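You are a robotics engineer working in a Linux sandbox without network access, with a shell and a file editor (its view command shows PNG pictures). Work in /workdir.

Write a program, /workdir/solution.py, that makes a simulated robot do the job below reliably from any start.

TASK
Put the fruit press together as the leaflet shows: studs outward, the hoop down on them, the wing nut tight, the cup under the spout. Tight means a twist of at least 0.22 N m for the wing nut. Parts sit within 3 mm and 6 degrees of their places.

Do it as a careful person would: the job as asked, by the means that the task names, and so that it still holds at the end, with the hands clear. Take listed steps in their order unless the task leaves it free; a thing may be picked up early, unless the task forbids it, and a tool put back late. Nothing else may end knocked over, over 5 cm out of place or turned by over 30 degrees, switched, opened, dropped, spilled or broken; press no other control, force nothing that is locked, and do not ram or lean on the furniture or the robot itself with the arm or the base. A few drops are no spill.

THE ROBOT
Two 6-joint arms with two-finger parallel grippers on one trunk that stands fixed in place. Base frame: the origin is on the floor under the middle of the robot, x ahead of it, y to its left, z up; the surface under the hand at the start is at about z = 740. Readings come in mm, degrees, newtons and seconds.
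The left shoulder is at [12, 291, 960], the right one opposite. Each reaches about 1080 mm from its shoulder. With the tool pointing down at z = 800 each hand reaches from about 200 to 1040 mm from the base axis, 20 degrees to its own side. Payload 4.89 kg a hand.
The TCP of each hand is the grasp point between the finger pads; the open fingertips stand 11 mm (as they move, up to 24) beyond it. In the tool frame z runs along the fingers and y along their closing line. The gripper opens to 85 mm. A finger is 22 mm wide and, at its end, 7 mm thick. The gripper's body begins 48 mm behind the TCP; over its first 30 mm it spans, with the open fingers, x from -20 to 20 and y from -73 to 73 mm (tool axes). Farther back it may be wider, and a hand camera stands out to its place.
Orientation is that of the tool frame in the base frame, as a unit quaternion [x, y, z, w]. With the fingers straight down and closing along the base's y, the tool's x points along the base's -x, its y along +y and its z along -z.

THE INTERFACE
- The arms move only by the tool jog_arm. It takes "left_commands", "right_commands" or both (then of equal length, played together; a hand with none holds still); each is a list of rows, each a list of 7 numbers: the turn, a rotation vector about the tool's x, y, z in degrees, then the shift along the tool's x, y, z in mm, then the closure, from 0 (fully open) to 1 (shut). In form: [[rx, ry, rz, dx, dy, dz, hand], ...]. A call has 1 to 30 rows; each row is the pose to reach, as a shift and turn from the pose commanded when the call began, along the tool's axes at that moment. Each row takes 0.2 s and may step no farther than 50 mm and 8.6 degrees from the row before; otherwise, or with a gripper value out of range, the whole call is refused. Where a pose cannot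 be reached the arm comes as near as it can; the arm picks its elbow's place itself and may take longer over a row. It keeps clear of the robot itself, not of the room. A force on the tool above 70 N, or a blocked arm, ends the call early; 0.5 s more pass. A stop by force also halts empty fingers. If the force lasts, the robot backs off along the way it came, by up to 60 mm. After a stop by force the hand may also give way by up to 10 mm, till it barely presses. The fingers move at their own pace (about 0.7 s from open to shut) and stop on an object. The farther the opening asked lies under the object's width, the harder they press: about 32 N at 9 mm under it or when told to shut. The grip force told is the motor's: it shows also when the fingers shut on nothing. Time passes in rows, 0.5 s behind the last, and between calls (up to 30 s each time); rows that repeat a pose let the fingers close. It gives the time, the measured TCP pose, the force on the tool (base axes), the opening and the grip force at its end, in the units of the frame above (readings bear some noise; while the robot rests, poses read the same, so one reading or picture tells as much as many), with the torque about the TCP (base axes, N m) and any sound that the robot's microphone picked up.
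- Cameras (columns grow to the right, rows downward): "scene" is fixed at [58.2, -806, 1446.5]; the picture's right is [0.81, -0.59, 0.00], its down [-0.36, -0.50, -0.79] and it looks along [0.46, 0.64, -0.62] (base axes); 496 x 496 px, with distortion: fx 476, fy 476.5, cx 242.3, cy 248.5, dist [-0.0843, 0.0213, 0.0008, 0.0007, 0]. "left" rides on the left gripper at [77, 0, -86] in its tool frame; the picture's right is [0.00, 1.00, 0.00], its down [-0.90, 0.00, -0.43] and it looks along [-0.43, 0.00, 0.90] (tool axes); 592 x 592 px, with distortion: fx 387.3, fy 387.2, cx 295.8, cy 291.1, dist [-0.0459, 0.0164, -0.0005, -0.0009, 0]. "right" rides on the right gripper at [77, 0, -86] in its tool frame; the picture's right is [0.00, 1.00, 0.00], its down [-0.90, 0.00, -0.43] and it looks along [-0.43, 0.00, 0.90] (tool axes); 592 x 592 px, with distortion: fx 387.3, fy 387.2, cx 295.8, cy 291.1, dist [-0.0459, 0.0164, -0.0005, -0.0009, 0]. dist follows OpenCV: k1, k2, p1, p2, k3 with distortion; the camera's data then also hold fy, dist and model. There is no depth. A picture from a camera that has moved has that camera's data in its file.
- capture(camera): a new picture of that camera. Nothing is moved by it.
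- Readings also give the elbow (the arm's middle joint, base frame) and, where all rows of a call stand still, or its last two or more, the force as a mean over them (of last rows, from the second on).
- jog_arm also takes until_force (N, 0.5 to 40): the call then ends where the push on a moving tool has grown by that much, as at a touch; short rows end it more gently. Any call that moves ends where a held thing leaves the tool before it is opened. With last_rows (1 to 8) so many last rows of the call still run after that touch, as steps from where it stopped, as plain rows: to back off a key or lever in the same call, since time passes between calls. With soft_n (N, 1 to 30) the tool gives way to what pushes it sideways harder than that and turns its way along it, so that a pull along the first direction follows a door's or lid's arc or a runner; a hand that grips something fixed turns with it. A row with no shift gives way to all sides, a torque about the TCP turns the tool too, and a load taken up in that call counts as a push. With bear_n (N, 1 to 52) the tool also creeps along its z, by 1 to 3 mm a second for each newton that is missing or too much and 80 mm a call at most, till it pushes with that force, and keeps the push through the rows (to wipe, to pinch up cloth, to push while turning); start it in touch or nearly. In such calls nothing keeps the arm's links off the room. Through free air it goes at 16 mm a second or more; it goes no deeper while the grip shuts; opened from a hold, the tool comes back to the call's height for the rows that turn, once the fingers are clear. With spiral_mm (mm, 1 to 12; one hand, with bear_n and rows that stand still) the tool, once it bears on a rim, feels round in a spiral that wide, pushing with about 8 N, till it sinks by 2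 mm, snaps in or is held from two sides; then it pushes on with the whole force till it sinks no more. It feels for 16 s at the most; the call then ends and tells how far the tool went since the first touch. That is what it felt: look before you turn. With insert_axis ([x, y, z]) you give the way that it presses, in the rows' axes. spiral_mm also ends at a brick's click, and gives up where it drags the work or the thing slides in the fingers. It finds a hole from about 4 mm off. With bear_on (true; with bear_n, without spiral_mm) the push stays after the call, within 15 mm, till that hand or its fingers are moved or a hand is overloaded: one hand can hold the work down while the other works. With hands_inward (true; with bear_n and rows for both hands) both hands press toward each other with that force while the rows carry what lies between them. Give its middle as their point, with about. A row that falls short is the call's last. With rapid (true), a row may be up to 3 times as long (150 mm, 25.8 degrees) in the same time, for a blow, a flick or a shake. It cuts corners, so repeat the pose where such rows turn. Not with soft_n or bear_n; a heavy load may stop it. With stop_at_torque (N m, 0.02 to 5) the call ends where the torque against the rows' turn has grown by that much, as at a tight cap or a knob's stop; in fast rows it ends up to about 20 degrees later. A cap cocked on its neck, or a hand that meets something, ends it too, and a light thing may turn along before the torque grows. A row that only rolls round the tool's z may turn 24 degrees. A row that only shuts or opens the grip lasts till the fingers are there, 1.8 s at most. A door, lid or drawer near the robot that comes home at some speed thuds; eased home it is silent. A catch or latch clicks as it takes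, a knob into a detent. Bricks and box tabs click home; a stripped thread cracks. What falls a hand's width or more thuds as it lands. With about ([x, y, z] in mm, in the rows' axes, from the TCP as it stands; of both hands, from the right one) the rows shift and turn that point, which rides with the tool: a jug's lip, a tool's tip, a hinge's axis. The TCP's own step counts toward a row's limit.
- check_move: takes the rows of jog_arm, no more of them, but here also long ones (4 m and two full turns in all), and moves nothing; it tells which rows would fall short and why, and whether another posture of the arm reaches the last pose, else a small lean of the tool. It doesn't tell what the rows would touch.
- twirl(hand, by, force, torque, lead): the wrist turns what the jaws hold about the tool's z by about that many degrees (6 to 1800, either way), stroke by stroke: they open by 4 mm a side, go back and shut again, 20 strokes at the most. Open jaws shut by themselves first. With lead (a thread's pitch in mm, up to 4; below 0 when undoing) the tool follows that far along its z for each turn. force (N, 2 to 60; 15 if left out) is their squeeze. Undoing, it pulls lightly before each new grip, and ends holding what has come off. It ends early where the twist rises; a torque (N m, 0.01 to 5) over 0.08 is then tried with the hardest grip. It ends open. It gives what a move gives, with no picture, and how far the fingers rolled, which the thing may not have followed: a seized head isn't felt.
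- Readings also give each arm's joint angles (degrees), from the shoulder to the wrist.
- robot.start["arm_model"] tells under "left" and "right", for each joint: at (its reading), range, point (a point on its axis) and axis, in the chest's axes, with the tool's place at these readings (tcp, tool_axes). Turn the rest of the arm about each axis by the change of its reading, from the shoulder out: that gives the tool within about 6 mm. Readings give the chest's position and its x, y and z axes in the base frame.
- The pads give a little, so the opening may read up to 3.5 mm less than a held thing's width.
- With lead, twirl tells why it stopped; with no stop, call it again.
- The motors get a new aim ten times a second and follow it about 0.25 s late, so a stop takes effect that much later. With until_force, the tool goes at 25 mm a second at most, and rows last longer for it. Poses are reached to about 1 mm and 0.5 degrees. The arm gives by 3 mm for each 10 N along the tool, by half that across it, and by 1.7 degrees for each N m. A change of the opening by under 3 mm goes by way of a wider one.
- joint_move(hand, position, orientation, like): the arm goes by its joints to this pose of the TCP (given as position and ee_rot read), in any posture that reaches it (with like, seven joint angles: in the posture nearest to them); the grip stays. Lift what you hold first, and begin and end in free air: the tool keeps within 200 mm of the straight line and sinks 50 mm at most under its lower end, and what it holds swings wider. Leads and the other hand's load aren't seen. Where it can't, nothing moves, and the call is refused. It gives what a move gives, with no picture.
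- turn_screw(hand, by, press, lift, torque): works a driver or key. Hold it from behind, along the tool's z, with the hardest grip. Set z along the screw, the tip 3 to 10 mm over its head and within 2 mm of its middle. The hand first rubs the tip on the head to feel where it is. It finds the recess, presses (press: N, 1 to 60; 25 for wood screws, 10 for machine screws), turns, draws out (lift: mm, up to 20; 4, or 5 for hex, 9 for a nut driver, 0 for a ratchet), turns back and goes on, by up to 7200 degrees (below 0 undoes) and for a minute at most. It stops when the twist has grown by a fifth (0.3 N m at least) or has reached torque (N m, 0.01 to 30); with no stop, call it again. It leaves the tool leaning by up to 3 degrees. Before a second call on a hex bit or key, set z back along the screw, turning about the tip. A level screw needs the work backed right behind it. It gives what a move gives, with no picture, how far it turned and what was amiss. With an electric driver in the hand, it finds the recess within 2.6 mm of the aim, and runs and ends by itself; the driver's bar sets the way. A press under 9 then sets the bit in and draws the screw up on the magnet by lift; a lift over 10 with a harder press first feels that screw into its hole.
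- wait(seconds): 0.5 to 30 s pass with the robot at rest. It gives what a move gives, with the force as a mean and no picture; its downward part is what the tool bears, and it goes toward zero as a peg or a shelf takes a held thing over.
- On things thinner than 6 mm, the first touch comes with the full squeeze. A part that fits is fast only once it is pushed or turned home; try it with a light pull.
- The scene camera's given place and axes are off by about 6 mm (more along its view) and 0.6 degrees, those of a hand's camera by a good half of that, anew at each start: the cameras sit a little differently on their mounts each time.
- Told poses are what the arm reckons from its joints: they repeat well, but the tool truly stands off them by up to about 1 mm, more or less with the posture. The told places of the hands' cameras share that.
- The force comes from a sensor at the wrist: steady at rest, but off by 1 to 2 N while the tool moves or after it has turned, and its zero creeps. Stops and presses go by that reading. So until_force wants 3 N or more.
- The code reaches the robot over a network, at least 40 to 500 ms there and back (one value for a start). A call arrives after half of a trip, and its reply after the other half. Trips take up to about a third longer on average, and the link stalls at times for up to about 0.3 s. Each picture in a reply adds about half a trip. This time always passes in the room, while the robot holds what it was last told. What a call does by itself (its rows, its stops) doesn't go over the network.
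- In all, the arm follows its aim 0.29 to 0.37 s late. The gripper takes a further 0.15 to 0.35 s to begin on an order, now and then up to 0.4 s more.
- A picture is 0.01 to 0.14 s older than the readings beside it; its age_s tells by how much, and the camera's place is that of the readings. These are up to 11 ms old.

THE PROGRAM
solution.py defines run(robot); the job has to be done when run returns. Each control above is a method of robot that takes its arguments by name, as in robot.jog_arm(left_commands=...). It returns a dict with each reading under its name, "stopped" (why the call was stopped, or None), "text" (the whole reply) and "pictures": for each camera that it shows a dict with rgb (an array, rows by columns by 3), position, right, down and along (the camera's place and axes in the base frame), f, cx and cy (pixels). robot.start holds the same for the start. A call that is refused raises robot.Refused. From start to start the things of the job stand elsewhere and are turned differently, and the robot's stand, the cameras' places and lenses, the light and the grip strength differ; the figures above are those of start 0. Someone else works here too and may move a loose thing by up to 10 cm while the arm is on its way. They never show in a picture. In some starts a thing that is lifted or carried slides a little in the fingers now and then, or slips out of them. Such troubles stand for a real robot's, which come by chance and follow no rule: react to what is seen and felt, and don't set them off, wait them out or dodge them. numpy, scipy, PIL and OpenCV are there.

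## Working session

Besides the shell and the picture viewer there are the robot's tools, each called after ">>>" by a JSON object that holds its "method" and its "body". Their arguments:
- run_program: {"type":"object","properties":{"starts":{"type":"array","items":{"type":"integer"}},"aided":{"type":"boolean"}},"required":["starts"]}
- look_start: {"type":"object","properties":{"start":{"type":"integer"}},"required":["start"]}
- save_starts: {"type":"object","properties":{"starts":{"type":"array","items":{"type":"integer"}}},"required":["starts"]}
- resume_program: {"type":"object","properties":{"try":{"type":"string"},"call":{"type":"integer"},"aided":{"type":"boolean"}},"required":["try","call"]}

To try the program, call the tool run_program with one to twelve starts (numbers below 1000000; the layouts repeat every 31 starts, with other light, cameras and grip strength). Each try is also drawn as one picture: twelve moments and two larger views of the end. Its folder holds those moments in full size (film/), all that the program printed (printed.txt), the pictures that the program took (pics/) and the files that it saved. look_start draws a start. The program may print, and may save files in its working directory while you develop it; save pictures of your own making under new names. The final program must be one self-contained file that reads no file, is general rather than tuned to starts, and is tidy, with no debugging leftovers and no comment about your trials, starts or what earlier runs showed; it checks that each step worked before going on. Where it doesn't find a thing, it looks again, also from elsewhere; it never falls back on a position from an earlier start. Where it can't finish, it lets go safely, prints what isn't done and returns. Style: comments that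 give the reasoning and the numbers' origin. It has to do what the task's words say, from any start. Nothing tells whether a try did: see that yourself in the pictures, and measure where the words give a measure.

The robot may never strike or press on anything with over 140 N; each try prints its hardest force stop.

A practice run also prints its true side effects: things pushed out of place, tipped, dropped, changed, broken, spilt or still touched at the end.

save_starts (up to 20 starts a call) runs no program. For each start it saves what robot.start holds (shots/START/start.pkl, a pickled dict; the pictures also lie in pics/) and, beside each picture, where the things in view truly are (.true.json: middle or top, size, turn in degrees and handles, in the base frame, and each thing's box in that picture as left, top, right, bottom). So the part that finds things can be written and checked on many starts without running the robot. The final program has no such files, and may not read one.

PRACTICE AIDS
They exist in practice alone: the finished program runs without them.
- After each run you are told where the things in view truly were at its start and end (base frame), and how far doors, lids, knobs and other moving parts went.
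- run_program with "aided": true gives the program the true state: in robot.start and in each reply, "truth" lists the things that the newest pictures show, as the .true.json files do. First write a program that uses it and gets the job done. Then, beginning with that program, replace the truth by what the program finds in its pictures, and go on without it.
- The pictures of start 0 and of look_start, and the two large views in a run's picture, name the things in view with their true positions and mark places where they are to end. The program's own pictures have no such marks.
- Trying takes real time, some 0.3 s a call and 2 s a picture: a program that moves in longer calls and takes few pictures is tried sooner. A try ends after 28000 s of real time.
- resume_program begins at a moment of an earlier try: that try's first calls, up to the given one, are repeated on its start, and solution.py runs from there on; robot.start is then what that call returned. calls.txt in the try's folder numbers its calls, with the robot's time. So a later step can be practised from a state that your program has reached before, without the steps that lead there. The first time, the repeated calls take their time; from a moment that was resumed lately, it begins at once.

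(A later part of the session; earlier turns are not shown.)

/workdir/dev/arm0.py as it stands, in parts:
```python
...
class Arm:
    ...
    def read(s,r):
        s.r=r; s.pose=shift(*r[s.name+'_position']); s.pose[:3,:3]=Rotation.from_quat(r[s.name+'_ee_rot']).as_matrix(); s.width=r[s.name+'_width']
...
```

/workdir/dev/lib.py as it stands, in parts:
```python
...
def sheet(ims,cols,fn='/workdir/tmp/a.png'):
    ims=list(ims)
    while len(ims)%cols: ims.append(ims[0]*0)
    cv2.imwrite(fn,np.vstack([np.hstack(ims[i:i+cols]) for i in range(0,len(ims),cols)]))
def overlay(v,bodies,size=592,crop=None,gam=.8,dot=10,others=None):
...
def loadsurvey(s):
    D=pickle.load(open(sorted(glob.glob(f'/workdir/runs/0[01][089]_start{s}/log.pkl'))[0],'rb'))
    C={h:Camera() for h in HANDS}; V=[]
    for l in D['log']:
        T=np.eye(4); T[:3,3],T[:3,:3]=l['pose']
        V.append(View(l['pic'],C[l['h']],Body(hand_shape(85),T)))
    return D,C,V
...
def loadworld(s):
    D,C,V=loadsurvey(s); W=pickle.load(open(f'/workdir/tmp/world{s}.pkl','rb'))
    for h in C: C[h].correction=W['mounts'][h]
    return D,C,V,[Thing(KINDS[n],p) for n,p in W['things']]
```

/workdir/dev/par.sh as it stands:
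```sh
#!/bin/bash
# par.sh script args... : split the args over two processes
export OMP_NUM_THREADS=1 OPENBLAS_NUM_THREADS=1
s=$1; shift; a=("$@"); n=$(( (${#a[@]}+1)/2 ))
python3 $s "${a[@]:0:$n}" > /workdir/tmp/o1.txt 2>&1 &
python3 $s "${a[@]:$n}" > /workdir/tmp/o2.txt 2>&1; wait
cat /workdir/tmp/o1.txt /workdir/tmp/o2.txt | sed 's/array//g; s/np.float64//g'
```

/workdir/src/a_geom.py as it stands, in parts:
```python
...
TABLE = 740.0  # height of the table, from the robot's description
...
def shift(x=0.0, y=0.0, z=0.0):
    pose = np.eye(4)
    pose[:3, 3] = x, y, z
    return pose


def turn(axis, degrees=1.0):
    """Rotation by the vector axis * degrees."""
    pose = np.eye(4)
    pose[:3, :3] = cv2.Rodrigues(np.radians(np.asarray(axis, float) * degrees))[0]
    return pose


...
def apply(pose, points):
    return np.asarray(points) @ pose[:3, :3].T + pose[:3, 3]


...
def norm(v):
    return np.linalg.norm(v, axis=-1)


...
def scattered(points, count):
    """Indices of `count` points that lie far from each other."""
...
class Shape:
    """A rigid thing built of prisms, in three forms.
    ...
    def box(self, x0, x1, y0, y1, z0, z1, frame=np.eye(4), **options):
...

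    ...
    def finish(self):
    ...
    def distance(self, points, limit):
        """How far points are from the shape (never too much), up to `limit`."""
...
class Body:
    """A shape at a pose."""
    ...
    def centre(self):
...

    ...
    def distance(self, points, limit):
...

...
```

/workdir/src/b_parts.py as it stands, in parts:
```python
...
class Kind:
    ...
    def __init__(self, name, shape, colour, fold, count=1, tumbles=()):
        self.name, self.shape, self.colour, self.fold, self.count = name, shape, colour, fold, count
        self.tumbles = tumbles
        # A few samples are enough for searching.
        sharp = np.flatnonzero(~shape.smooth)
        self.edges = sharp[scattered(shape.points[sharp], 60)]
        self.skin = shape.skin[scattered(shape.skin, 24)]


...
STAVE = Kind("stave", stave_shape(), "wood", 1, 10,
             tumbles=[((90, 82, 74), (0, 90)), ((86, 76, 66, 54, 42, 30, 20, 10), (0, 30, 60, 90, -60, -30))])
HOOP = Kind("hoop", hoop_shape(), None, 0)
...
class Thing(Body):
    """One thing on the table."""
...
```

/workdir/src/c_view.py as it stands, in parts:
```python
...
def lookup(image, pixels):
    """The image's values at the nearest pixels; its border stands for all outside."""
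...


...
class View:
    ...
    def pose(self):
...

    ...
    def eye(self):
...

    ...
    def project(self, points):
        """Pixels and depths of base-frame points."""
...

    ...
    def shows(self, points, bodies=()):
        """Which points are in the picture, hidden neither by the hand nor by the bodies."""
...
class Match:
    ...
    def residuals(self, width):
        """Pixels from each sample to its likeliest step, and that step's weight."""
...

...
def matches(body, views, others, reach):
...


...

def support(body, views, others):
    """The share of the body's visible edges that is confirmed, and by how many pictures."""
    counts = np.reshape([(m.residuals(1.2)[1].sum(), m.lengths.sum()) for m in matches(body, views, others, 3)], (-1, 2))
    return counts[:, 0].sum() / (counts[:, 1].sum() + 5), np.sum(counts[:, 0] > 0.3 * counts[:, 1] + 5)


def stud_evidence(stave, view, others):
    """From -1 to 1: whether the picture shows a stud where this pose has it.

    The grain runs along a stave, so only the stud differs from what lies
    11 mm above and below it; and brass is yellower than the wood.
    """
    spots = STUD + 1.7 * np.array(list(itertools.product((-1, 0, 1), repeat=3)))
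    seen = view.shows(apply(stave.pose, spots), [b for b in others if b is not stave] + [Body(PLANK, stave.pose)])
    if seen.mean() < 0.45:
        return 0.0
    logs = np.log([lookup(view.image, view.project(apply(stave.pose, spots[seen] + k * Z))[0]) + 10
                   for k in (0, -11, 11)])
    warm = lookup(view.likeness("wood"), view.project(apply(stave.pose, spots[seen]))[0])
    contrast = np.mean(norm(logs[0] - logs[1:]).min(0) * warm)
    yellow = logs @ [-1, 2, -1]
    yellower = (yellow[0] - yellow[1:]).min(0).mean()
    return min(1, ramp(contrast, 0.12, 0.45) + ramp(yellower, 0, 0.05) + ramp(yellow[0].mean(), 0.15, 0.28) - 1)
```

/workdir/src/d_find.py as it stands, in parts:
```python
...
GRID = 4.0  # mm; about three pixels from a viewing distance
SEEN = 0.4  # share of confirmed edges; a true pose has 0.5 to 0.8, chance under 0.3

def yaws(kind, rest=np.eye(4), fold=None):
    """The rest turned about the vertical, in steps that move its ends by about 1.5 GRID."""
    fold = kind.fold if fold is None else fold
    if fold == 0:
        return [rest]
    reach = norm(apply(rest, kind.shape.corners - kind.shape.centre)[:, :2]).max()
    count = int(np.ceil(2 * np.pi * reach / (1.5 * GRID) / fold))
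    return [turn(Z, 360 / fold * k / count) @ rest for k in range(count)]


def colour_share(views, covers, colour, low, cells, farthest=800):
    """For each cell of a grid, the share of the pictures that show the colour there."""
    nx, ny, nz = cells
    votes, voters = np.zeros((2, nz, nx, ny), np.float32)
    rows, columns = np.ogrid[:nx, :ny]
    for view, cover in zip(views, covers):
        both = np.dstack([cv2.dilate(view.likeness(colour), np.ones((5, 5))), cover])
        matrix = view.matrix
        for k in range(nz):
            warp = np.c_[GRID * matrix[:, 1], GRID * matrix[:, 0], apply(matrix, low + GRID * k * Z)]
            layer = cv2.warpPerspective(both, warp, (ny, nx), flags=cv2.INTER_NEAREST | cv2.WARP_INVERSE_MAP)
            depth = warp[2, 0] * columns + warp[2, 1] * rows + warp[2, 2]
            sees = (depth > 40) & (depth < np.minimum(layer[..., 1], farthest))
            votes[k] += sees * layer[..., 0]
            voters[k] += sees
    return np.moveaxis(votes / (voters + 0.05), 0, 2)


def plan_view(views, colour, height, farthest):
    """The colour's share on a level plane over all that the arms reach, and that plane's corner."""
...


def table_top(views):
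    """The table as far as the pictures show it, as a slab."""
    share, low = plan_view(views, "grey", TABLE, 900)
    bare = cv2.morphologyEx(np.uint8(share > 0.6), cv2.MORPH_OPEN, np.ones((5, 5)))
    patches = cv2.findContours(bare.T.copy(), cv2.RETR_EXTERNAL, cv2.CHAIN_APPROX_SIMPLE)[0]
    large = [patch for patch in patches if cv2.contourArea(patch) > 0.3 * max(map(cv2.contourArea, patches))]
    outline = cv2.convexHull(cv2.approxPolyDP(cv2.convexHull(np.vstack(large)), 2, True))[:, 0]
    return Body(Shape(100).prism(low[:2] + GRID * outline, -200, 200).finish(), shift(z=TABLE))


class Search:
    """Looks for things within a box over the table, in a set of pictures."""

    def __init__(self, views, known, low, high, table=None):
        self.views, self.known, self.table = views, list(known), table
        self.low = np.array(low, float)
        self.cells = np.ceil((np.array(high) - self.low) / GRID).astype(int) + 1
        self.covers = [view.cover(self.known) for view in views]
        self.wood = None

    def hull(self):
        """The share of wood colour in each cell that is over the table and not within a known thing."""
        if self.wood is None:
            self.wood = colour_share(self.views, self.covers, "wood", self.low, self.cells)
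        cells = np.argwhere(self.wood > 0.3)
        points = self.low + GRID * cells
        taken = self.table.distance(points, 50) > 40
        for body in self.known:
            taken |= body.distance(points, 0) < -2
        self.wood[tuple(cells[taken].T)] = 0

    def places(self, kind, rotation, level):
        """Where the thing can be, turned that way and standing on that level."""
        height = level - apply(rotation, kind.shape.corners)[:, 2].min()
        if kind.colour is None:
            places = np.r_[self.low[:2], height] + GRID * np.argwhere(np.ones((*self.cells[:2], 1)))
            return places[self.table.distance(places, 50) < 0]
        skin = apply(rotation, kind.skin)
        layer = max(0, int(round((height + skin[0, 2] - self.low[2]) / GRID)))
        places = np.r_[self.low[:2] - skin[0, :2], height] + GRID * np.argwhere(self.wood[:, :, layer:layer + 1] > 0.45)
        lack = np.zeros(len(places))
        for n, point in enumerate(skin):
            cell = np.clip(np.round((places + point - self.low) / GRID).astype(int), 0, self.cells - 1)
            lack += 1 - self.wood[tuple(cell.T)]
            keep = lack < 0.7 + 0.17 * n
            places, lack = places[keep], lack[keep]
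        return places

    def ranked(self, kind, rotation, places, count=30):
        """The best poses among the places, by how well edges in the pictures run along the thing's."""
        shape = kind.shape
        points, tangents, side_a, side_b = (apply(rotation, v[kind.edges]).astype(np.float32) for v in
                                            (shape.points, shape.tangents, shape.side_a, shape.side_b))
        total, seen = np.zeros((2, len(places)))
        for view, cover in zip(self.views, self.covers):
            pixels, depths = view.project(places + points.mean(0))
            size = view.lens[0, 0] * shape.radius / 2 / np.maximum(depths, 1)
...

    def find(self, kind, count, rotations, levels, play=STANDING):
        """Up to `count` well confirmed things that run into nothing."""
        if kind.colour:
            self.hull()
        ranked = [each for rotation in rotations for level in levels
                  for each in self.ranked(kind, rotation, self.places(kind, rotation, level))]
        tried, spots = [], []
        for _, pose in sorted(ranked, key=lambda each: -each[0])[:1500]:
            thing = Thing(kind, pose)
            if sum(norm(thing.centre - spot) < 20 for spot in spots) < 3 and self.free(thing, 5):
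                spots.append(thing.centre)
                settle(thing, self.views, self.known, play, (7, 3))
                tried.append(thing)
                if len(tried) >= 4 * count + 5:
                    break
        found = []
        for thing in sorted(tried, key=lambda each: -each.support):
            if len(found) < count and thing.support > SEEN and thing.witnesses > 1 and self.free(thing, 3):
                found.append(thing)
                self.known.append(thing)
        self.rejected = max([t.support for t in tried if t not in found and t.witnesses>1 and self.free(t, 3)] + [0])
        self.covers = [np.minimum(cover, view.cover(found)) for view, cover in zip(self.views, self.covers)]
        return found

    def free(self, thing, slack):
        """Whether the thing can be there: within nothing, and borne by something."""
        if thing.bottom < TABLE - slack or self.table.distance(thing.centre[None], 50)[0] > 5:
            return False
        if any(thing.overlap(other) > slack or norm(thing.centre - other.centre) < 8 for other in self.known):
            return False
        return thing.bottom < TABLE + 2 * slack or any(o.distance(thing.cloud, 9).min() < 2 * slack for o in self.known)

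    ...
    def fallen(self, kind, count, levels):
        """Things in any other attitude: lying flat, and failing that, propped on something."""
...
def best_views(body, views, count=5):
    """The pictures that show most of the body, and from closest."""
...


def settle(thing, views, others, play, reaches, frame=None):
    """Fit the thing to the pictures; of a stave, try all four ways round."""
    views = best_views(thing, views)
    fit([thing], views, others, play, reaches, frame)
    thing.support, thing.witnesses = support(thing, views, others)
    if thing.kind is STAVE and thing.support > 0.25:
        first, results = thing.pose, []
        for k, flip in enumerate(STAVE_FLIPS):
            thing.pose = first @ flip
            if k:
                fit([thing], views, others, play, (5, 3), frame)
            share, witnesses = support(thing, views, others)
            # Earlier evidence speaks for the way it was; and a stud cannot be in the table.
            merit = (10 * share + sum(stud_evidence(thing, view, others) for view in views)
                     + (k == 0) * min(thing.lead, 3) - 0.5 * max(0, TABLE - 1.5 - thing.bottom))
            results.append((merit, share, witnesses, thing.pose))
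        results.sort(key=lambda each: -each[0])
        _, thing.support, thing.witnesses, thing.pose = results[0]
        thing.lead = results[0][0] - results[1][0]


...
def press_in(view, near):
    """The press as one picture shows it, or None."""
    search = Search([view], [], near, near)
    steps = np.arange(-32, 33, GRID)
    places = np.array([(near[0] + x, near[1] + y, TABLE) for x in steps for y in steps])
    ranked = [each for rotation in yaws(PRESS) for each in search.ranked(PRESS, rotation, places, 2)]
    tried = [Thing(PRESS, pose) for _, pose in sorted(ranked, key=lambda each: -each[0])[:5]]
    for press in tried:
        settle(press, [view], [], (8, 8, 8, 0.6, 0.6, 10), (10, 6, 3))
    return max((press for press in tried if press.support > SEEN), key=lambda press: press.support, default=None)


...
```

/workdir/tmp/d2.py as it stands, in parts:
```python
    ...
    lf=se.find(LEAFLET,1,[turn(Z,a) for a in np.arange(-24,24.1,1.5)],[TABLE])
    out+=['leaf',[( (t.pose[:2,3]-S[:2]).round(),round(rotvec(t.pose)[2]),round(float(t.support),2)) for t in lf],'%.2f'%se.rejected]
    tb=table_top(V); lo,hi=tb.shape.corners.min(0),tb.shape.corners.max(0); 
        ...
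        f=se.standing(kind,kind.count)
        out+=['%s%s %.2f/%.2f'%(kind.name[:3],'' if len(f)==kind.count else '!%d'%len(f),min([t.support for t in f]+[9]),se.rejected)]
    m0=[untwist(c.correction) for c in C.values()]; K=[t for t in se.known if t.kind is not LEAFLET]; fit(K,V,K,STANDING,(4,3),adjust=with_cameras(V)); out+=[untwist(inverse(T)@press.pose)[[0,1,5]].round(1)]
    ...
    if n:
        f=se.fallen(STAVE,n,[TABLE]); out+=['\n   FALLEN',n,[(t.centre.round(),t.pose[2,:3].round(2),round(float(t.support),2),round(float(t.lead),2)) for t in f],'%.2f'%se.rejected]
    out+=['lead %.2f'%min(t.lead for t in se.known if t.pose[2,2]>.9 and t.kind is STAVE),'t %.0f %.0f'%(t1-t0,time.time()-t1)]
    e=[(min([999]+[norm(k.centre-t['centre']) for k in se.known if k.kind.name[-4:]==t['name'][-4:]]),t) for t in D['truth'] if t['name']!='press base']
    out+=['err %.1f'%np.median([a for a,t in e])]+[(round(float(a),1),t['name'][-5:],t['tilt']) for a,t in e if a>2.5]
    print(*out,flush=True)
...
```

```bash
cd /workdir && cat > tmp/d6.py <<'E'
exec(open('/workdir/dev/lib.py').read())
import json
for s in (7,8,13,16,19):
    D,C,V,K=loadworld(s); S=K[0].pose[:3,3]; tb=table_top(V)
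    for x in D['truth']:
        if 'stave' in x['name'] and min(norm(t.centre-x['centre']) for t in K)>5:
            c=np.array(x['centre']); print(s,(c-S).round(),x['tilt'],x['foot_top_z'],[i for i,v in enumerate(V) if v.shows(c[None])[0]],tb.distance(c[None],50))
R={}
for s in range(31):
    T=[t for f in glob.glob(f'shots/{s}/pics/*.true.json') for t in json.load(open(f))['things']]
    p=[t for t in T if t['name']=='press base'][0]; S=np.array(p['centre'])+[0,36,0]
    for t in T: R.setdefault(t['name'],[]).append(np.array(t['centre'])-S)
for k,v in R.items(): print(k,np.min(v,0)[:2],np.max(v,0)[:2])
E
python3 tmp/d6.py
```

```text
7 [-228.  324.   49.] 0 [740.0, 838.0] [2, 4, 7, 8, 9] [12.04]
7 [-244.  259.   49.] 0 [740.0, 838.0] [2, 3, 4, 7, 8, 9] [4.02]
8 [-192.  498.   49.] 0 [740.0, 838.0] [7, 8, 9] [50.]
8 [-225.  333.   49.] 0 [740.0, 838.0] [2, 4, 7, 8, 9] [20.44]
13 [-252.  345.   49.] 0 [740.0, 838.0] [2, 4, 7, 8, 9] [38.46]
16 [-216.  437.   49.] 0 [740.0, 838.0] [2, 4, 7, 8, 9] [23.94]
19 [-241.  329.   49.] 0 [740.0, 838.0] [2, 4, 7, 8, 9] [13.11]
19 [-177.  180.   26.] 90 [750.0, 783.0] [2, 3, 4, 5, 8, 9, 10] [-98.]
press base [  0. -36.] [  0. -36.]
basket stave [-293. -172.] [185. 546.]
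iron hoop [ -5. 244.] [203. 415.]
half round board [-259. -495.] [ 151. -216.]
notched block [-219. -547.] [ 197. -171.]
plain block [-208. -568.] [ 133. -230.]
```

```bash
cd /workdir && cat > tmp/d7.py <<'E'
exec(open('/workdir/dev/lib.py').read())
ims=[]
for s in (7,8,10,13,16,26):
    D,C,V=loadsurvey(s); tb=table_top(V)
    sh,low=plan_view(V,'grey',TABLE,900)
    im=cv2.cvtColor(np.uint8(sh*255),cv2.COLOR_GRAY2BGR)
    o=tb.shape.corners[:len(tb.shape.corners)//2]
    cv2.polylines(im,[np.int32((o-low)[:,1::-1]/GRID)],True,(0,0,255)); ims.append(im[::-1,::-1])
sheet(ims,3)
E
python3 tmp/d7.py
```

```text
(no output)
```

View /workdir/tmp/a.png

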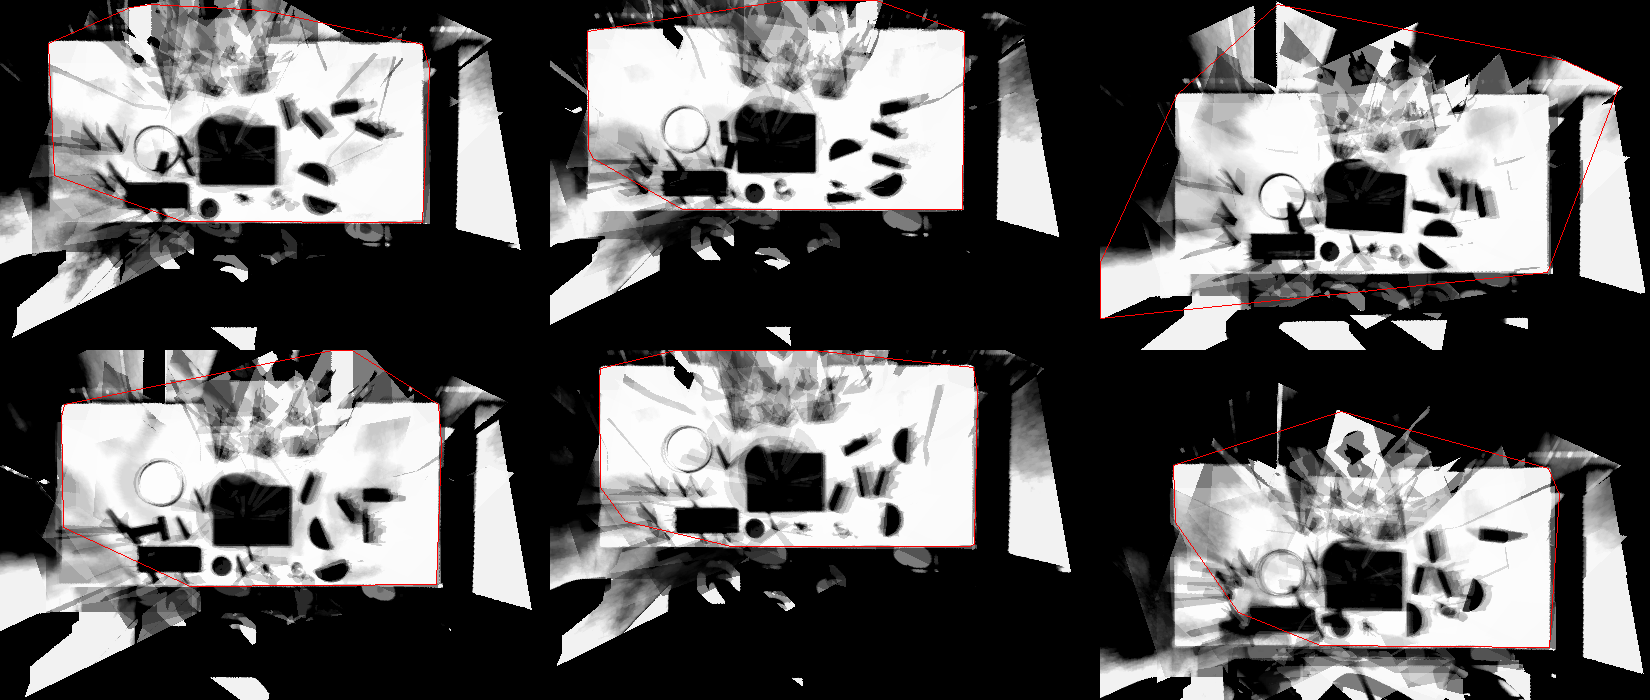

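```bash
cd /workdir && python3 - <<'E'
s=open('src/d_find.py').read()
a=s.index('def table_top'); b=s.index('class Search')
s=s[:a]+'''def table_top(views):
    """The room over the table: its edges are where most rows and columns of the grey area end."""
    share, low = plan_view(views, "grey", TABLE, 900)
    bare = cv2.morphologyEx(np.uint8(share > 0.6), cv2.MORPH_OPEN, np.ones((3, 3)))
    labels = cv2.connectedComponents(bare)[1]
    sizes = np.bincount(labels.ravel(), bare.ravel())
    top = sizes[labels] >= 0.5 * sizes.max()
    edges = []
    for axis, area in enumerate((top, top.T)):
        area = area[:, area.any(0)]
        first, last = (np.convolve(np.bincount(a.argmax(0), minlength=3), (1, 2, 1), "same").argmax() for a in (area, area[::-1]))
        edges += [low[axis] + GRID * first, low[axis] + GRID * (len(area) - 1 - last)]
    return Body(Shape(200).box(*edges, TABLE - 100, TABLE + 400).finish(), np.eye(4))


'''+s[b:]
s=s.replace('''        self.covers = [view.cover(self.known) for view in views]
        self.wood = None
''','''        self.covers = [view.cover(self.known) for view in views]
        self.wood = colour_share(self.views, self.covers, "wood", self.low, self.cells)
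        self.explain(self.known)
''')
a=s.index('    def hull('); b=s.index('    def places(')
s=s[:a]+'''    def explain(self, bodies):
        """Known things take up their room, hide what is behind, and their edges speak for nothing else."""
        cells = np.argwhere(self.wood > 0.3)
        points = self.low + GRID * cells
        taken = self.table.distance(points, 50) > 40
        for body in bodies:
            taken |= body.distance(points, 0) < -2
        self.wood[tuple(cells[taken].T)] = 0
        for view, cover in zip(self.views, self.covers):
            np.minimum(cover, view.cover(bodies), out=cover)
            for match in (m for body in bodies for m in matches(body, [view], self.known, 2)):
                step = 0.65 * match.body.shape.spacing * match.body.shape.tangents[match.which] @ match.body.pose[:3, :3].T
                ends = view.project(np.stack([match.points() - step, match.points() + step], 1))[0]
                cv2.polylines(cover, list(np.round(ends).astype(np.int32)), False, 0, 2)

    def confirmed(self, thing):
        """Whether at least two pictures show edges of the thing that nothing else explains."""
        counts = np.zeros((len(self.views), 2))
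        for match in matches(thing, best_views(thing, self.views), self.known, 3):
            k = self.views.index(match.view)
            own = lookup(self.covers[k], match.pixels) > 0
            counts[k] = match.residuals(1.2)[1][own].sum(), match.lengths[own].sum()
        return counts[:, 0].sum() > SEEN * counts[:, 1].sum() and np.sum(counts[:, 0] > 0.3 * counts[:, 1] + 5) > 1

'''+s[b:]
s=s.replace('''        if kind.colour:
            self.hull()
''','')
a=s.index('            if len(found) < count and thing.support'); b=s.index('        return found\n\n    def free')
s=s[:a]+'''            if len(found) < count and thing.support > SEEN and self.free(thing, 3) and self.confirmed(thing):
                found.append(thing)
                self.known.append(thing)
                self.explain([thing])
        self.rejected = max([t.support for t in tried if t not in found and self.free(t, 3) and self.confirmed(t)] + [0])
'''+s[b:]
s=s.replace("thing.centre[None], 50)[0] > 5","thing.centre[None], 50)[0] > 20")
s=s.replace("thing.support, thing.witnesses = support(","thing.support = support(").replace("share, witnesses = support(","share = support(").replace("(merit, share, witnesses, thing.pose)","(merit, share, thing.pose)").replace("_, thing.support, thing.witnesses, thing.pose","_, thing.support, thing.pose")
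open('src/d_find.py','w').write(s)
s=open('src/c_view.py').read()
a=s.index('def support('); b=s.index('def stud_evidence')
s=s[:a]+'''def support(body, views, others):
    """The share of the body's visible edges that the pictures confirm."""
    found = matches(body, views, others, 3)
    return sum(m.residuals(1.2)[1].sum() for m in found) / (sum(m.lengths.sum() for m in found) + 5)


'''+s[b:]
open('src/c_view.py','w').write(s)
s=open('tmp/d2.py').read()
s=s.replace("se.fallen(STAVE,n,[TABLE])","se.fallen(STAVE,n,[TABLE,TABLE+10])")
open('tmp/d2.py','w').write(s)
E
timeout 570 dev/par.sh tmp/d2.py 7 8 10 13 16 19 24 26 27 28 ; pkill -f d2.py
```

```text
Traceback (most recent call last):
  File "/workdir/tmp/d2.py", line 12, in <module>
    si=[(v,press_in(v,red_disc([v])[0])) for v in V[:3]+V[10:13]]
           ~~~~~~~~^^^^^^^^^^^^^^^^^^^^
  File "/workdir/src/d_find.py", line 229, in press_in
    search = Search([view], [], near, near)
  File "/workdir/src/d_find.py", line 69, in __init__
    self.explain(self.known)
    ~~~~~~~~~~~~^^^^^^^^^^^^
  File "/workdir/src/d_find.py", line 75, in explain
    taken = self.table.distance(points, 50) > 40
            ^^^^^^^^^^^^^^^^^^^
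AttributeError: 'NoneType' object has no attribute 'distance'
Traceback (most recent call last):
  File "/workdir/tmp/d2.py", line 12, in <module>
    si=[(v,press_in(v,red_disc([v])[0])) for v in V[:3]+V[10:13]]
           ~~~~~~~~^^^^^^^^^^^^^^^^^^^^
  File "/workdir/src/d_find.py", line 229, in press_in
    search = Search([view], [], near, near)
  File "/workdir/src/d_find.py", line 69, in __init__
    self.explain(self.known)
    ~~~~~~~~~~~~^^^^^^^^^^^^
  File "/workdir/src/d_find.py", line 75, in explain
    taken = self.table.distance(points, 50) > 40
            ^^^^^^^^^^^^^^^^^^^
AttributeError: 'NoneType' object has no attribute 'distance'
```

```bash
cd /workdir && python3 - <<'E'
import textwrap
s=open('src/d_find.py').read()
a=s.index('    def ranked('); b=s.index('    def find(')
r=textwrap.dedent(s[a:b]).replace("def ranked(self, kind","def best_poses(views, covers, kind").replace("self.views, self.covers","views, covers")
s=s[:a]+s[b:]
s=s.replace("class Search:",r+"\nclass Search:")
s=s.replace("self.ranked(kind,","best_poses(self.views, self.covers, kind,").replace("    search = Search([view], [], near, near)\n","    covers = [view.cover([])]\n").replace("search.ranked(PRESS,","best_poses([view], covers, PRESS,")
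s=s.replace("low, high, table=None)","low, high, table)")
open('src/d_find.py','w').write(s)
E
timeout 570 dev/par.sh tmp/d2.py 7 8 10 13 16 19 24 26 27 28 ; pkill -f d2.py
```

```text
(no output)
```

```bash
cd /workdir && cat tmp/o1.txt tmp/o2.txt | sed 's/array//g; s/np.float64//g; s/leaf.*rac/rac/'
```

```text
7 rac 0.68/0.00 hal 0.72/0.00 pla 0.68/0.66 not 0.73/0.00 sta!9 0.61/0.00 win 0.69/0.00 [-0.5 -0.5 -0. ] 
   FALLEN 1 [(([735., 443., 752.]), ([-0.08, -0.97,  0.21]), 0.81, 0.08)] 0.67 lead 3.28 t 35 211 err 0.6
8 rac 0.64/0.00 hal 0.65/0.00 pla 0.76/0.69 not 0.71/0.00 sta!8 0.55/0.00 win 0.45/0.00 [ 0.6  0.7 -0.1] 
   FALLEN 2 [(([772., 376., 747.]), ([-0.03, -0.99,  0.11]), 0.81, 0.9), (([865., 401., 748.]), ([ 0.01,  1.  , -0.  ]), 0.68, 7.61)] 0.62 lead 2.02 t 36 26 err 1.3
10 rac 0.64/0.00 hal 0.76/0.00 pla 0.83/0.73 not 0.79/0.00 sta!9 0.58/0.00 win 0.67/0.00 [ 0.  -2.3  0.3] 
   FALLEN 1 [(([437., 386., 768.]), ([ 0.99, -0.16, -0.02]), 0.56, 0.04)] 0.00 lead 0.82 t 35 26 err 2.3 (3.0, 'stave', 0) (68.7, 'stave', 75) (2.5, 'stave', 0) (2.7, 'stave', 0) (2.7, ' hoop', 0)
13 rac 0.64/0.00 hal 0.69/0.00 pla 0.72/0.66 not 0.72/0.00 sta!9 0.41/0.00 win 0.59/0.00 [-1.1 -0.9 -0.4] 
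   FALLEN 1 [(([673., 511., 747.]), ([-0.03, -0.99,  0.12]), 0.82, 0.79)] 0.76 lead 0.04 t 34 23 err 1.1 (68.0, 'stave', 90)
16 rac 0.56/0.00 hal 0.69/0.00 pla 0.75/0.61 not 0.67/0.00 sta 0.48/0.00 win 0.64/0.00 [ 0.4  0.6 -0.5] lead 1.92 t 35 0 err 0.7
19 rac 0.64/0.00 hal 0.70/0.00 pla 0.79/0.67 not 0.77/0.00 sta!9 0.66/0.00 win 0.69/0.00 [-0.9 -0.2 -0.1] 
   FALLEN 1 [] 0.00 lead 1.02 t 34 176 err 0.8 (94.1, 'stave', 90)
24 rac 0.63/0.00 hal 0.64/0.00 pla 0.81/0.69 not 0.75/0.00 sta!9 0.55/0.00 win 0.69/0.00 [ 0.3 -1.1  0. ] 
   FALLEN 1 [(([591., 473., 766.]), ([-1.  ,  0.01,  0.  ]), 0.65, 0.13)] 0.00 lead 2.89 t 36 208 err 1.3 (77.5, 'stave', 90)
```

```bash
cd /workdir && cat > tmp/d4.py <<'E'
exec(open('/workdir/dev/lib.py').read())
ims=[]
for s in sys.argv[1:]:
    D,C,V,K=loadworld(s)
    TT=[x for x in D['truth'] if 'stave' in x['name']]
    for t in K:
        if t.kind is STAVE and min(norm(t.centre-x['centre']) for x in TT)>5 and s!='28':
            vs=best_views(t,V); print(s,'ghost',t.centre.round(),t.pose[2,:3])
            ims+=[overlay(v,[t],230,np.r_[t.centre,65],others=K) for v in (vs*3)[:3]]
    for x in TT:
        if min(norm(t.centre-x['centre']) for t in K)>5:
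            t=Thing(NUT,shift(*x['centre'])); print(s,'missed',x['centre'],x['yaw'],x['tilt'],x['foot_top_z'])
            ims+=[overlay(v,[],230,np.r_[x['centre'],65]) for v in (best_views(t,V)*3)[:3]]
sheet(ims,6)
E
python3 tmp/d4.py 10 13 19 24 28| sed 's/array//g'
```

```text
10 ghost [437. 386. 768.] [ 0.99 -0.16 -0.02]
10 missed [521.0, 327.0, 756.0] 91.0 75 [734.0, 778.0]
13 ghost [1184. -166.  789.] [0. 0. 1.]
13 missed [685.0, 444.0, 748.0] -77.0 90 [740.0, 756.0]
19 missed [558.0, 364.0, 766.0] 0.0 90 [750.0, 783.0]
24 ghost [591. 473. 766.] [-1.    0.01  0.  ]
24 missed [631.0, 656.0, 756.0] 105.0 90 [740.0, 772.0]
28 missed [752.0, 375.0, 752.0] 122.0 90 [735.0, 769.0]
28 missed [733.0, 384.0, 756.0] 126.0 90 [740.0, 772.0]
```

View /workdir/tmp/a.png

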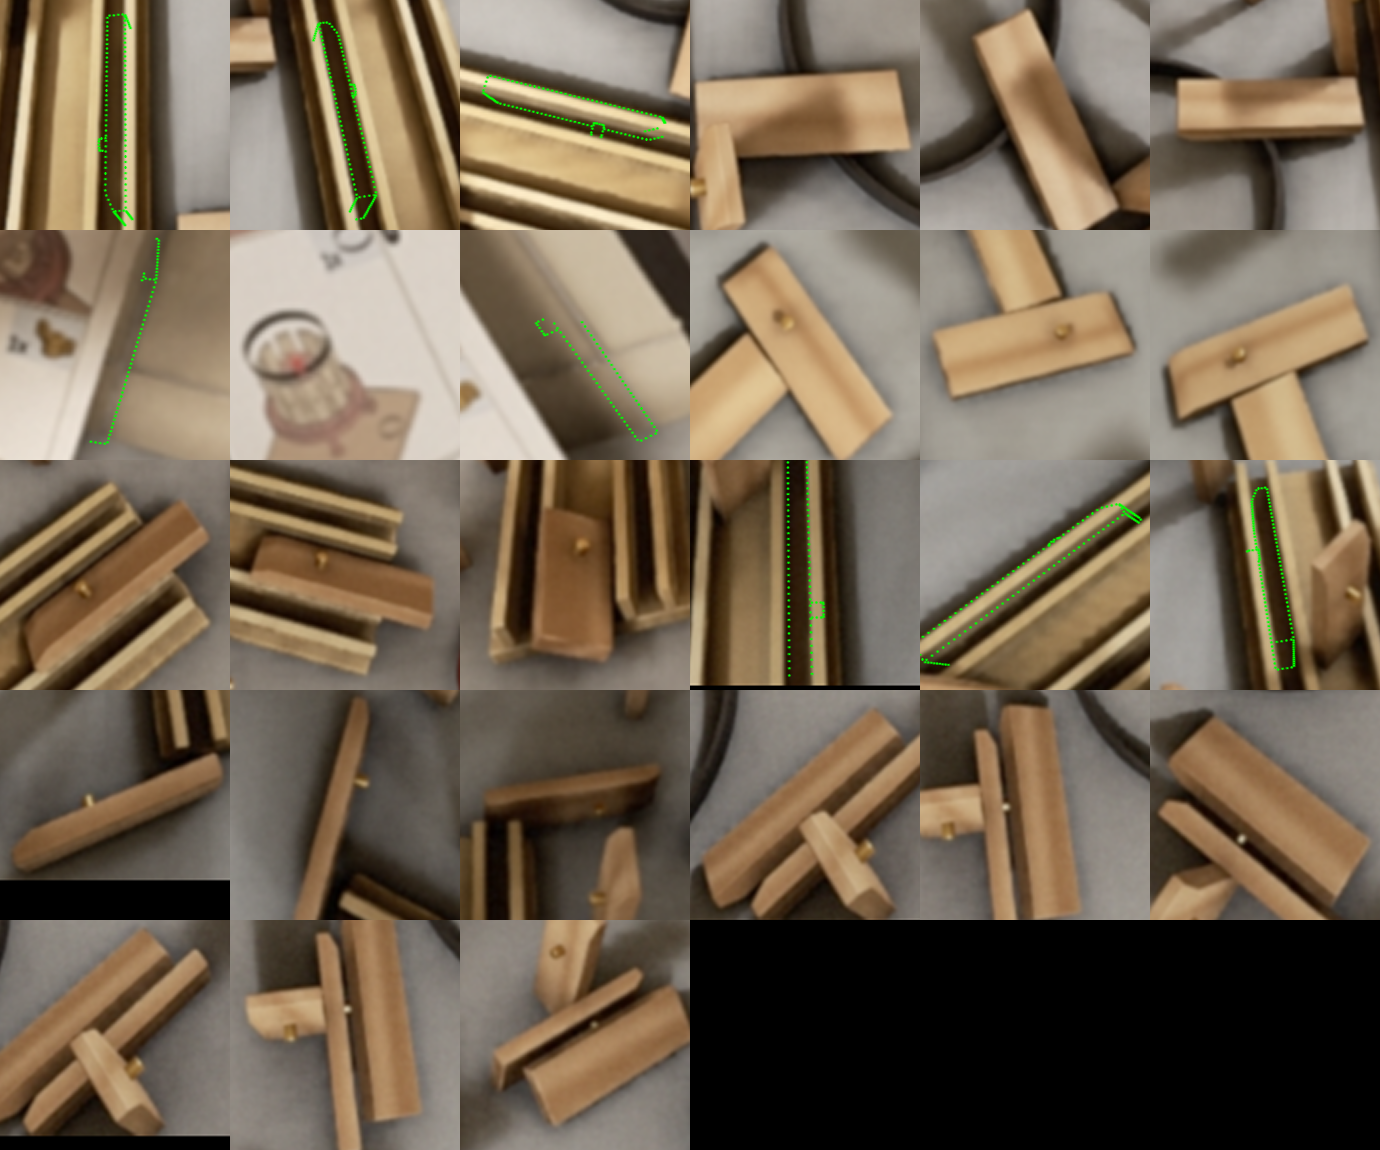

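```bash
cd /workdir && cat > tmp/d8.py <<'E'
exec(open('/workdir/dev/lib.py').read())
ims=[]
for s in (7,10,19,24):
    D,C,V,K=loadworld(s); tb=table_top(V); lo,hi=tb.shape.corners.min(0),tb.shape.corners.max(0); print(lo,hi)
    K=[k for k in K if k.pose[2,2]>.9]
    se=Search(V,K,[lo[0]-40,lo[1],TABLE-4],[hi[0],hi[1],TABLE+116],tb)
    w=se.wood; im=np.dstack([w[:,:,3],w[:,:,8],w[:,:,14]]); ims.append(cv2.resize(np.uint8(im*255)[::-1,::-1],(750,380)))
    for r in (turn(X,90),turn(X,90)@turn(Z,90)):
        t0=time.time(); p=se.places(STAVE,r,TABLE); t1=time.time(); b=best_poses(V,se.covers,STAVE,r,p); print(len(p),t1-t0,time.time()-t1,[(round(float(a),2),c[:3,3].round()) for a,c in b[:3]])
sheet(ims,2)
E
python3 tmp/d8.py| sed 's/array//g'
```

```text
[ 508. -600.  640.] [1228.  900. 1140.]
2199 0.003943681716918945 0.38497352600097656 [(0.54, ([649., 592., 745.])), (0.44, ([649., 604., 745.])), (0.37, ([1033.,  128.,  745.]))]
3346 0.005144834518432617 0.02845144271850586 [(0.58, ([650., 592., 756.])), (0.55, ([654., 472., 756.])), (0.52, ([654., 536., 756.]))]
[ 308. -700.  640.] [1028.  800. 1140.]
2048 0.0033473968505859375 0.34746575355529785 [(0.43, ([449., 496., 745.])), (0.35, ([293.,  28., 745.])), (0.34, ([293., 100., 745.]))]
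3228 0.004499912261962891 0.028530120849609375 [(0.54, ([454., 364., 756.])), (0.52, ([454., 380., 756.])), (0.49, ([454., 424., 756.]))]
[ 460. -600.  640.] [1180.  900. 1140.]
1820 0.00313568115234375 0.3433809280395508 [(0.47, ([605., 596., 745.])), (0.4, ([605., 608., 745.])), (0.39, ([529., 436., 745.]))]
3188 0.004525423049926758 0.025928497314453125 [(0.59, ([606., 496., 756.])), (0.57, ([606., 484., 756.])), (0.56, ([602., 592., 756.]))]
[ 456. -548.  640.] [1180.  948. 1140.]
2397 0.0038881301879882812 0.36449217796325684 [(0.5, ([593., 640., 745.])), (0.44, ([525., 488., 745.])), (0.4, ([605., 648., 745.]))]
3550 0.004813671112060547 0.03006124496459961 [(0.45, ([602., 640., 756.])), (0.43, ([522., 640., 756.])), (0.39, ([606., 652., 756.]))]
```

View /workdir/tmp/a.png

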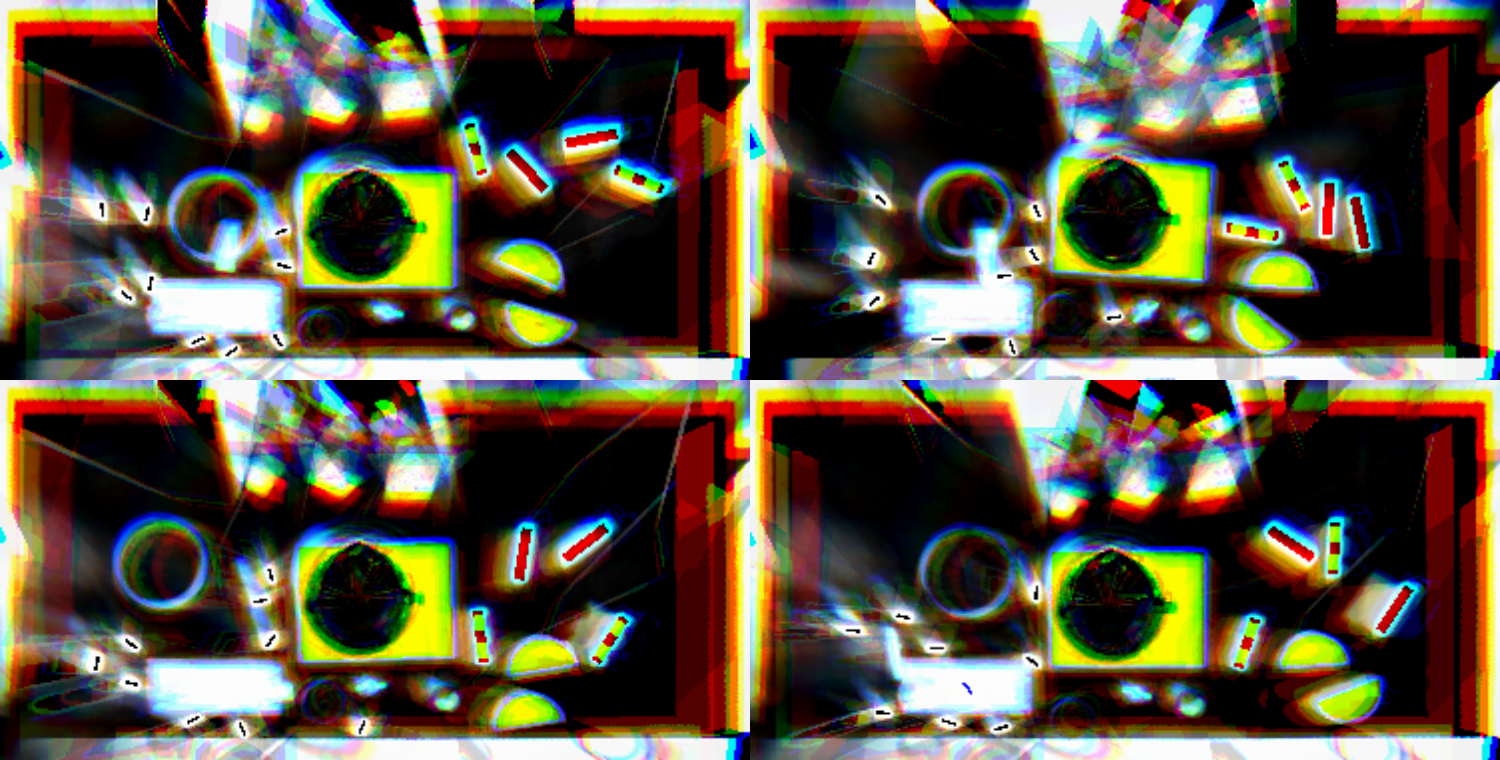

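```bash
cd /workdir && python3 - <<'E'
s=open('src/d_find.py').read()
s=s.replace("self.table.distance(points, 50) > 40","self.table.distance(points, 50) > 25").replace("body.distance(points, 0) < -2","body.distance(points, 1) < 0.1")
s=s.replace("False, 0, 2)","False, 0, 3)")
a=s.index('    def confirmed('); b=s.index('    def places(')
s=s[:a]+'''    def confirmed(self, thing):
        """Whether two pictures or more show the thing's edges, and in all directions: rails alone won't do."""
        shown, due, witnesses = np.zeros((3, 3)), np.eye(3), 0
        for match in matches(thing, best_views(thing, self.views), self.known, 3):
            slopes, weights = match.slopes(np.eye(4))[:, :3], match.residuals(1.2)[1]
            shown += slopes.T @ (slopes * weights[:, None])
            due += slopes.T @ (slopes * match.lengths[:, None])
            witnesses += weights.sum() > 0.3 * match.lengths.sum() + 5
        thing.weakest = np.linalg.eigvals(np.linalg.solve(due, shown)).real.min()
        return witnesses > 1 and thing.weakest > 0.3

'''+s[b:]
a=s.index('def yaws('); b=s.index('def colour_share')
s=s[:a]+'''def yaws(kind, rest=np.eye(4), fold=None):
    """The rest turned about the vertical, in steps that move its ends by about 7 mm."""
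    fold = kind.fold if fold is None else fold
    if fold == 0:
        return [rest]
    reach = norm(apply(rest, kind.shape.corners - kind.shape.centre)[:, :2]).max()
    count = int(np.ceil(2 * np.pi * reach / 7.5 / fold))
    return [turn(Z, 360 / fold * k / count) @ rest for k in range(count)]


'''+s[b:]
open('src/d_find.py','w').write(s)
s=open('src/b_parts.py').read()
s=s.replace("sharp[scattered(shape.points[sharp], 60)]","sharp[scattered(np.c_[shape.points / np.ptp(shape.points, axis=0) ** 0.7, abs(shape.tangents)][sharp], 60)]")
s=s.replace("shape.skin[scattered(shape.skin, 24)]","(shape.skin - 2.5 * shape.skin_normals)[scattered(shape.skin, 24)]")
s=s.replace("[((90, 82, 74), (0, 90)), ((86, 76, 66, 54, 42, 30, 20, 10), (0, 30, 60, 90, -60, -30))]","[((90, 82, 74), (0, 30, 60, 90, -60, -30)), ((64, 53, 42, 31, 20, 10), (0, 45, 90, -45))]")
open('src/b_parts.py','w').write(s)
s=open('tmp/d2.py').read()
s=s.replace("[lo[0]-40,lo[1],TABLE-4],[hi[0],","[lo[0]-24,lo[1],TABLE+2],[lf[0].pose[0,3]+120,")
s=s.replace("'%s%s %.2f/%.2f'%(","'%s%s %.2f,%.2f/%.2f'%(").replace("+[9]),se.rejected","+[9]),min([t.weakest for t in f]+[9]),se.rejected").replace("round(float(t.lead),2))","round(float(t.weakest),2),round(float(t.lead),2))")
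s=s.replace("    out+=['leaf'","    if not lf: out+=['leaf'").replace("if a>2.5","if a>3.2")
open('tmp/d2.py','w').write(s)
E
timeout 570 dev/par.sh tmp/d2.py 7 8 10 13 1 19 24 26 27 28 >/dev/null; pkill -f d2.py;  cat tmp/o1.txt tmp/o2.txt | sed 's/array//g; s/np.float64//g; s/0\././g'
```

```text
7 hoo .72,.61/.55 pre .82,.73/.00 cup .71,.68/.55 rac .68,.55/.00 hal .72,.69/.00 pla .68,.60/.66 not .72,.56/.00 sta!9 .61,.50/.00 win .69,.65/.00 [-.5 -.5 -. ] 
   FALLEN 1 [(([735., 443., 752.]), ([-.08, -.97,  .21]), .81, .69, .09)] .00 lead 3.26 t 30 35 err .6
8 hoo .72,.69/.45 pre .77,.71/.00 cup .69,.66/.55 rac .64,.55/.00 hal .66,.58/.00 pla .76,.68/.69 not .71,.67/.00 sta!8 .55,.46/.00 win!0 9.00,9.00/.00 [ .6  .7 -.1] 
   FALLEN 2 [(([772., 376., 747.]), ([-.03, -.99,  .12]), .79, .67, .88), (([865., 401., 748.]), ([ .01,  1.  , -.  ]), .68, .63, 7.59)] .00 lead 2.01 t 28 35 err 1.3
10 hoo .69,.60/.43 pre .86,.82/.00 cup .74,.73/.00 rac .64,.58/.00 hal .76,.72/.00 pla .83,.69/.73 not .78,.73/.00 sta!9 .57,.51/.00 win .67,.62/.00 [ .  -2.3  .3] 
   FALLEN 1 [(([519., 326., 756.]), ([-.1 , -.96,  .26]), .89, .82, .07)] .00 lead .77 t 29 31 err 2.1
13 hoo .75,.68/.00 pre .77,.65/.00 cup .70,.66/.00 rac .64,.55/.00 hal .69,.65/.00 pla .72,.61/.66 not .72,.66/.00 sta!8 .60,.49/.00 win .59,.50/.00 [-1.1 -.9 -.4] 
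   FALLEN 2 [(([674., 51., 749.]), ([ .19, -.98,  .07]), .85, .77, .17), (([684., 445., 748.]), ([-.02,  1.  , -.  ]), .78, .68, 7.33)] .00 lead 1.14 t 28 32 err 1.1
Traceback (most recent call last):
  File "/workdir/tmp/d2.py", line 22, in <module>
    se=Search(V,se.known,[lo[0]-24,lo[1],TABLE+2],[lf[0].pose[0,3]+120,hi[1],TABLE+116],tb)
                                                   ~~^^^
IndexError: list index out of range
19 hoo .75,.73/.45 pre .81,.74/.00 cup .70,.69/.61 rac .64,.50/.00 hal .70,.66/.00 pla .79,.68/.67 not .77,.70/.00 sta!9 .65,.54/.00 win .69,.62/.00 [-.9 -.1 -.1] 
   FALLEN 1 [] .00 lead 1.00 t 28 63 err .8 (94.1, 'stave', 90)
24 hoo .76,.73/.00 pre .80,.77/.00 cup .68,.66/.00 rac .63,.56/.00 hal .65,.56/.00 pla .81,.71/.69 not .75,.69/.00 sta!9 .55,.43/.00 win .69,.64/.00 [ .3 -1.1  . ] 
   FALLEN 1 [(([63., 656., 757.]), ([ 1.  , -.02,  .  ]), .73, .54, 3.56)] .00 lead 2.83 t 28 32 err 1.3
26 hoo .65,.61/.00 pre .59,.49/.00 cup .64,.61/.00 rac .58,.45/.00 hal .63,.52/.00 pla .64,.51/.60 not .65,.59/.00 sta!9 .52,.39/.00 win .59,.56/.00 [-.  -.5 -. ] 
   FALLEN 1 [(([315., 165., 752.]), ([ .05, -.98,  .21]), .73, .67, .74)] .00 lead 3.29 t 28 34 err .6
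27 hoo .79,.71/.48 pre .81,.77/.00 cup .74,.70/.00 rac .68,.54/.00 hal .74,.69/.00 pla .79,.68/.71 not .77,.73/.00 sta!9 .67,.57/.00 win .74,.67/.00 [ .5 -1.4  .4] 
   FALLEN 1 [(([606., 288., 747.]), ([ .01, -.99,  .12]), .85, .76, 1.18)] .00 lead 2.67 t 28 26 err 1.4
28 hoo .73,.66/.49 pre .76,.68/.00 cup .72,.70/.00 rac .63,.56/.00 hal .75,.67/.00 pla .81,.72/.70 not .74,.69/.00 sta!8 .65,.52/.00 win .75,.66/.00 [ .2 -.9  .5] 
   FALLEN 2 [(([732., 384., 756.]), ([ 1.  , -.01,  .01]), .82, .57, 2.17), (([752., 373., 757.]), ([-.87, -.5 ,  .01]), .63, .54, .95)] .00 lead 1.88 t 30 41 err .7 (5.0, 'stave', 90)
```

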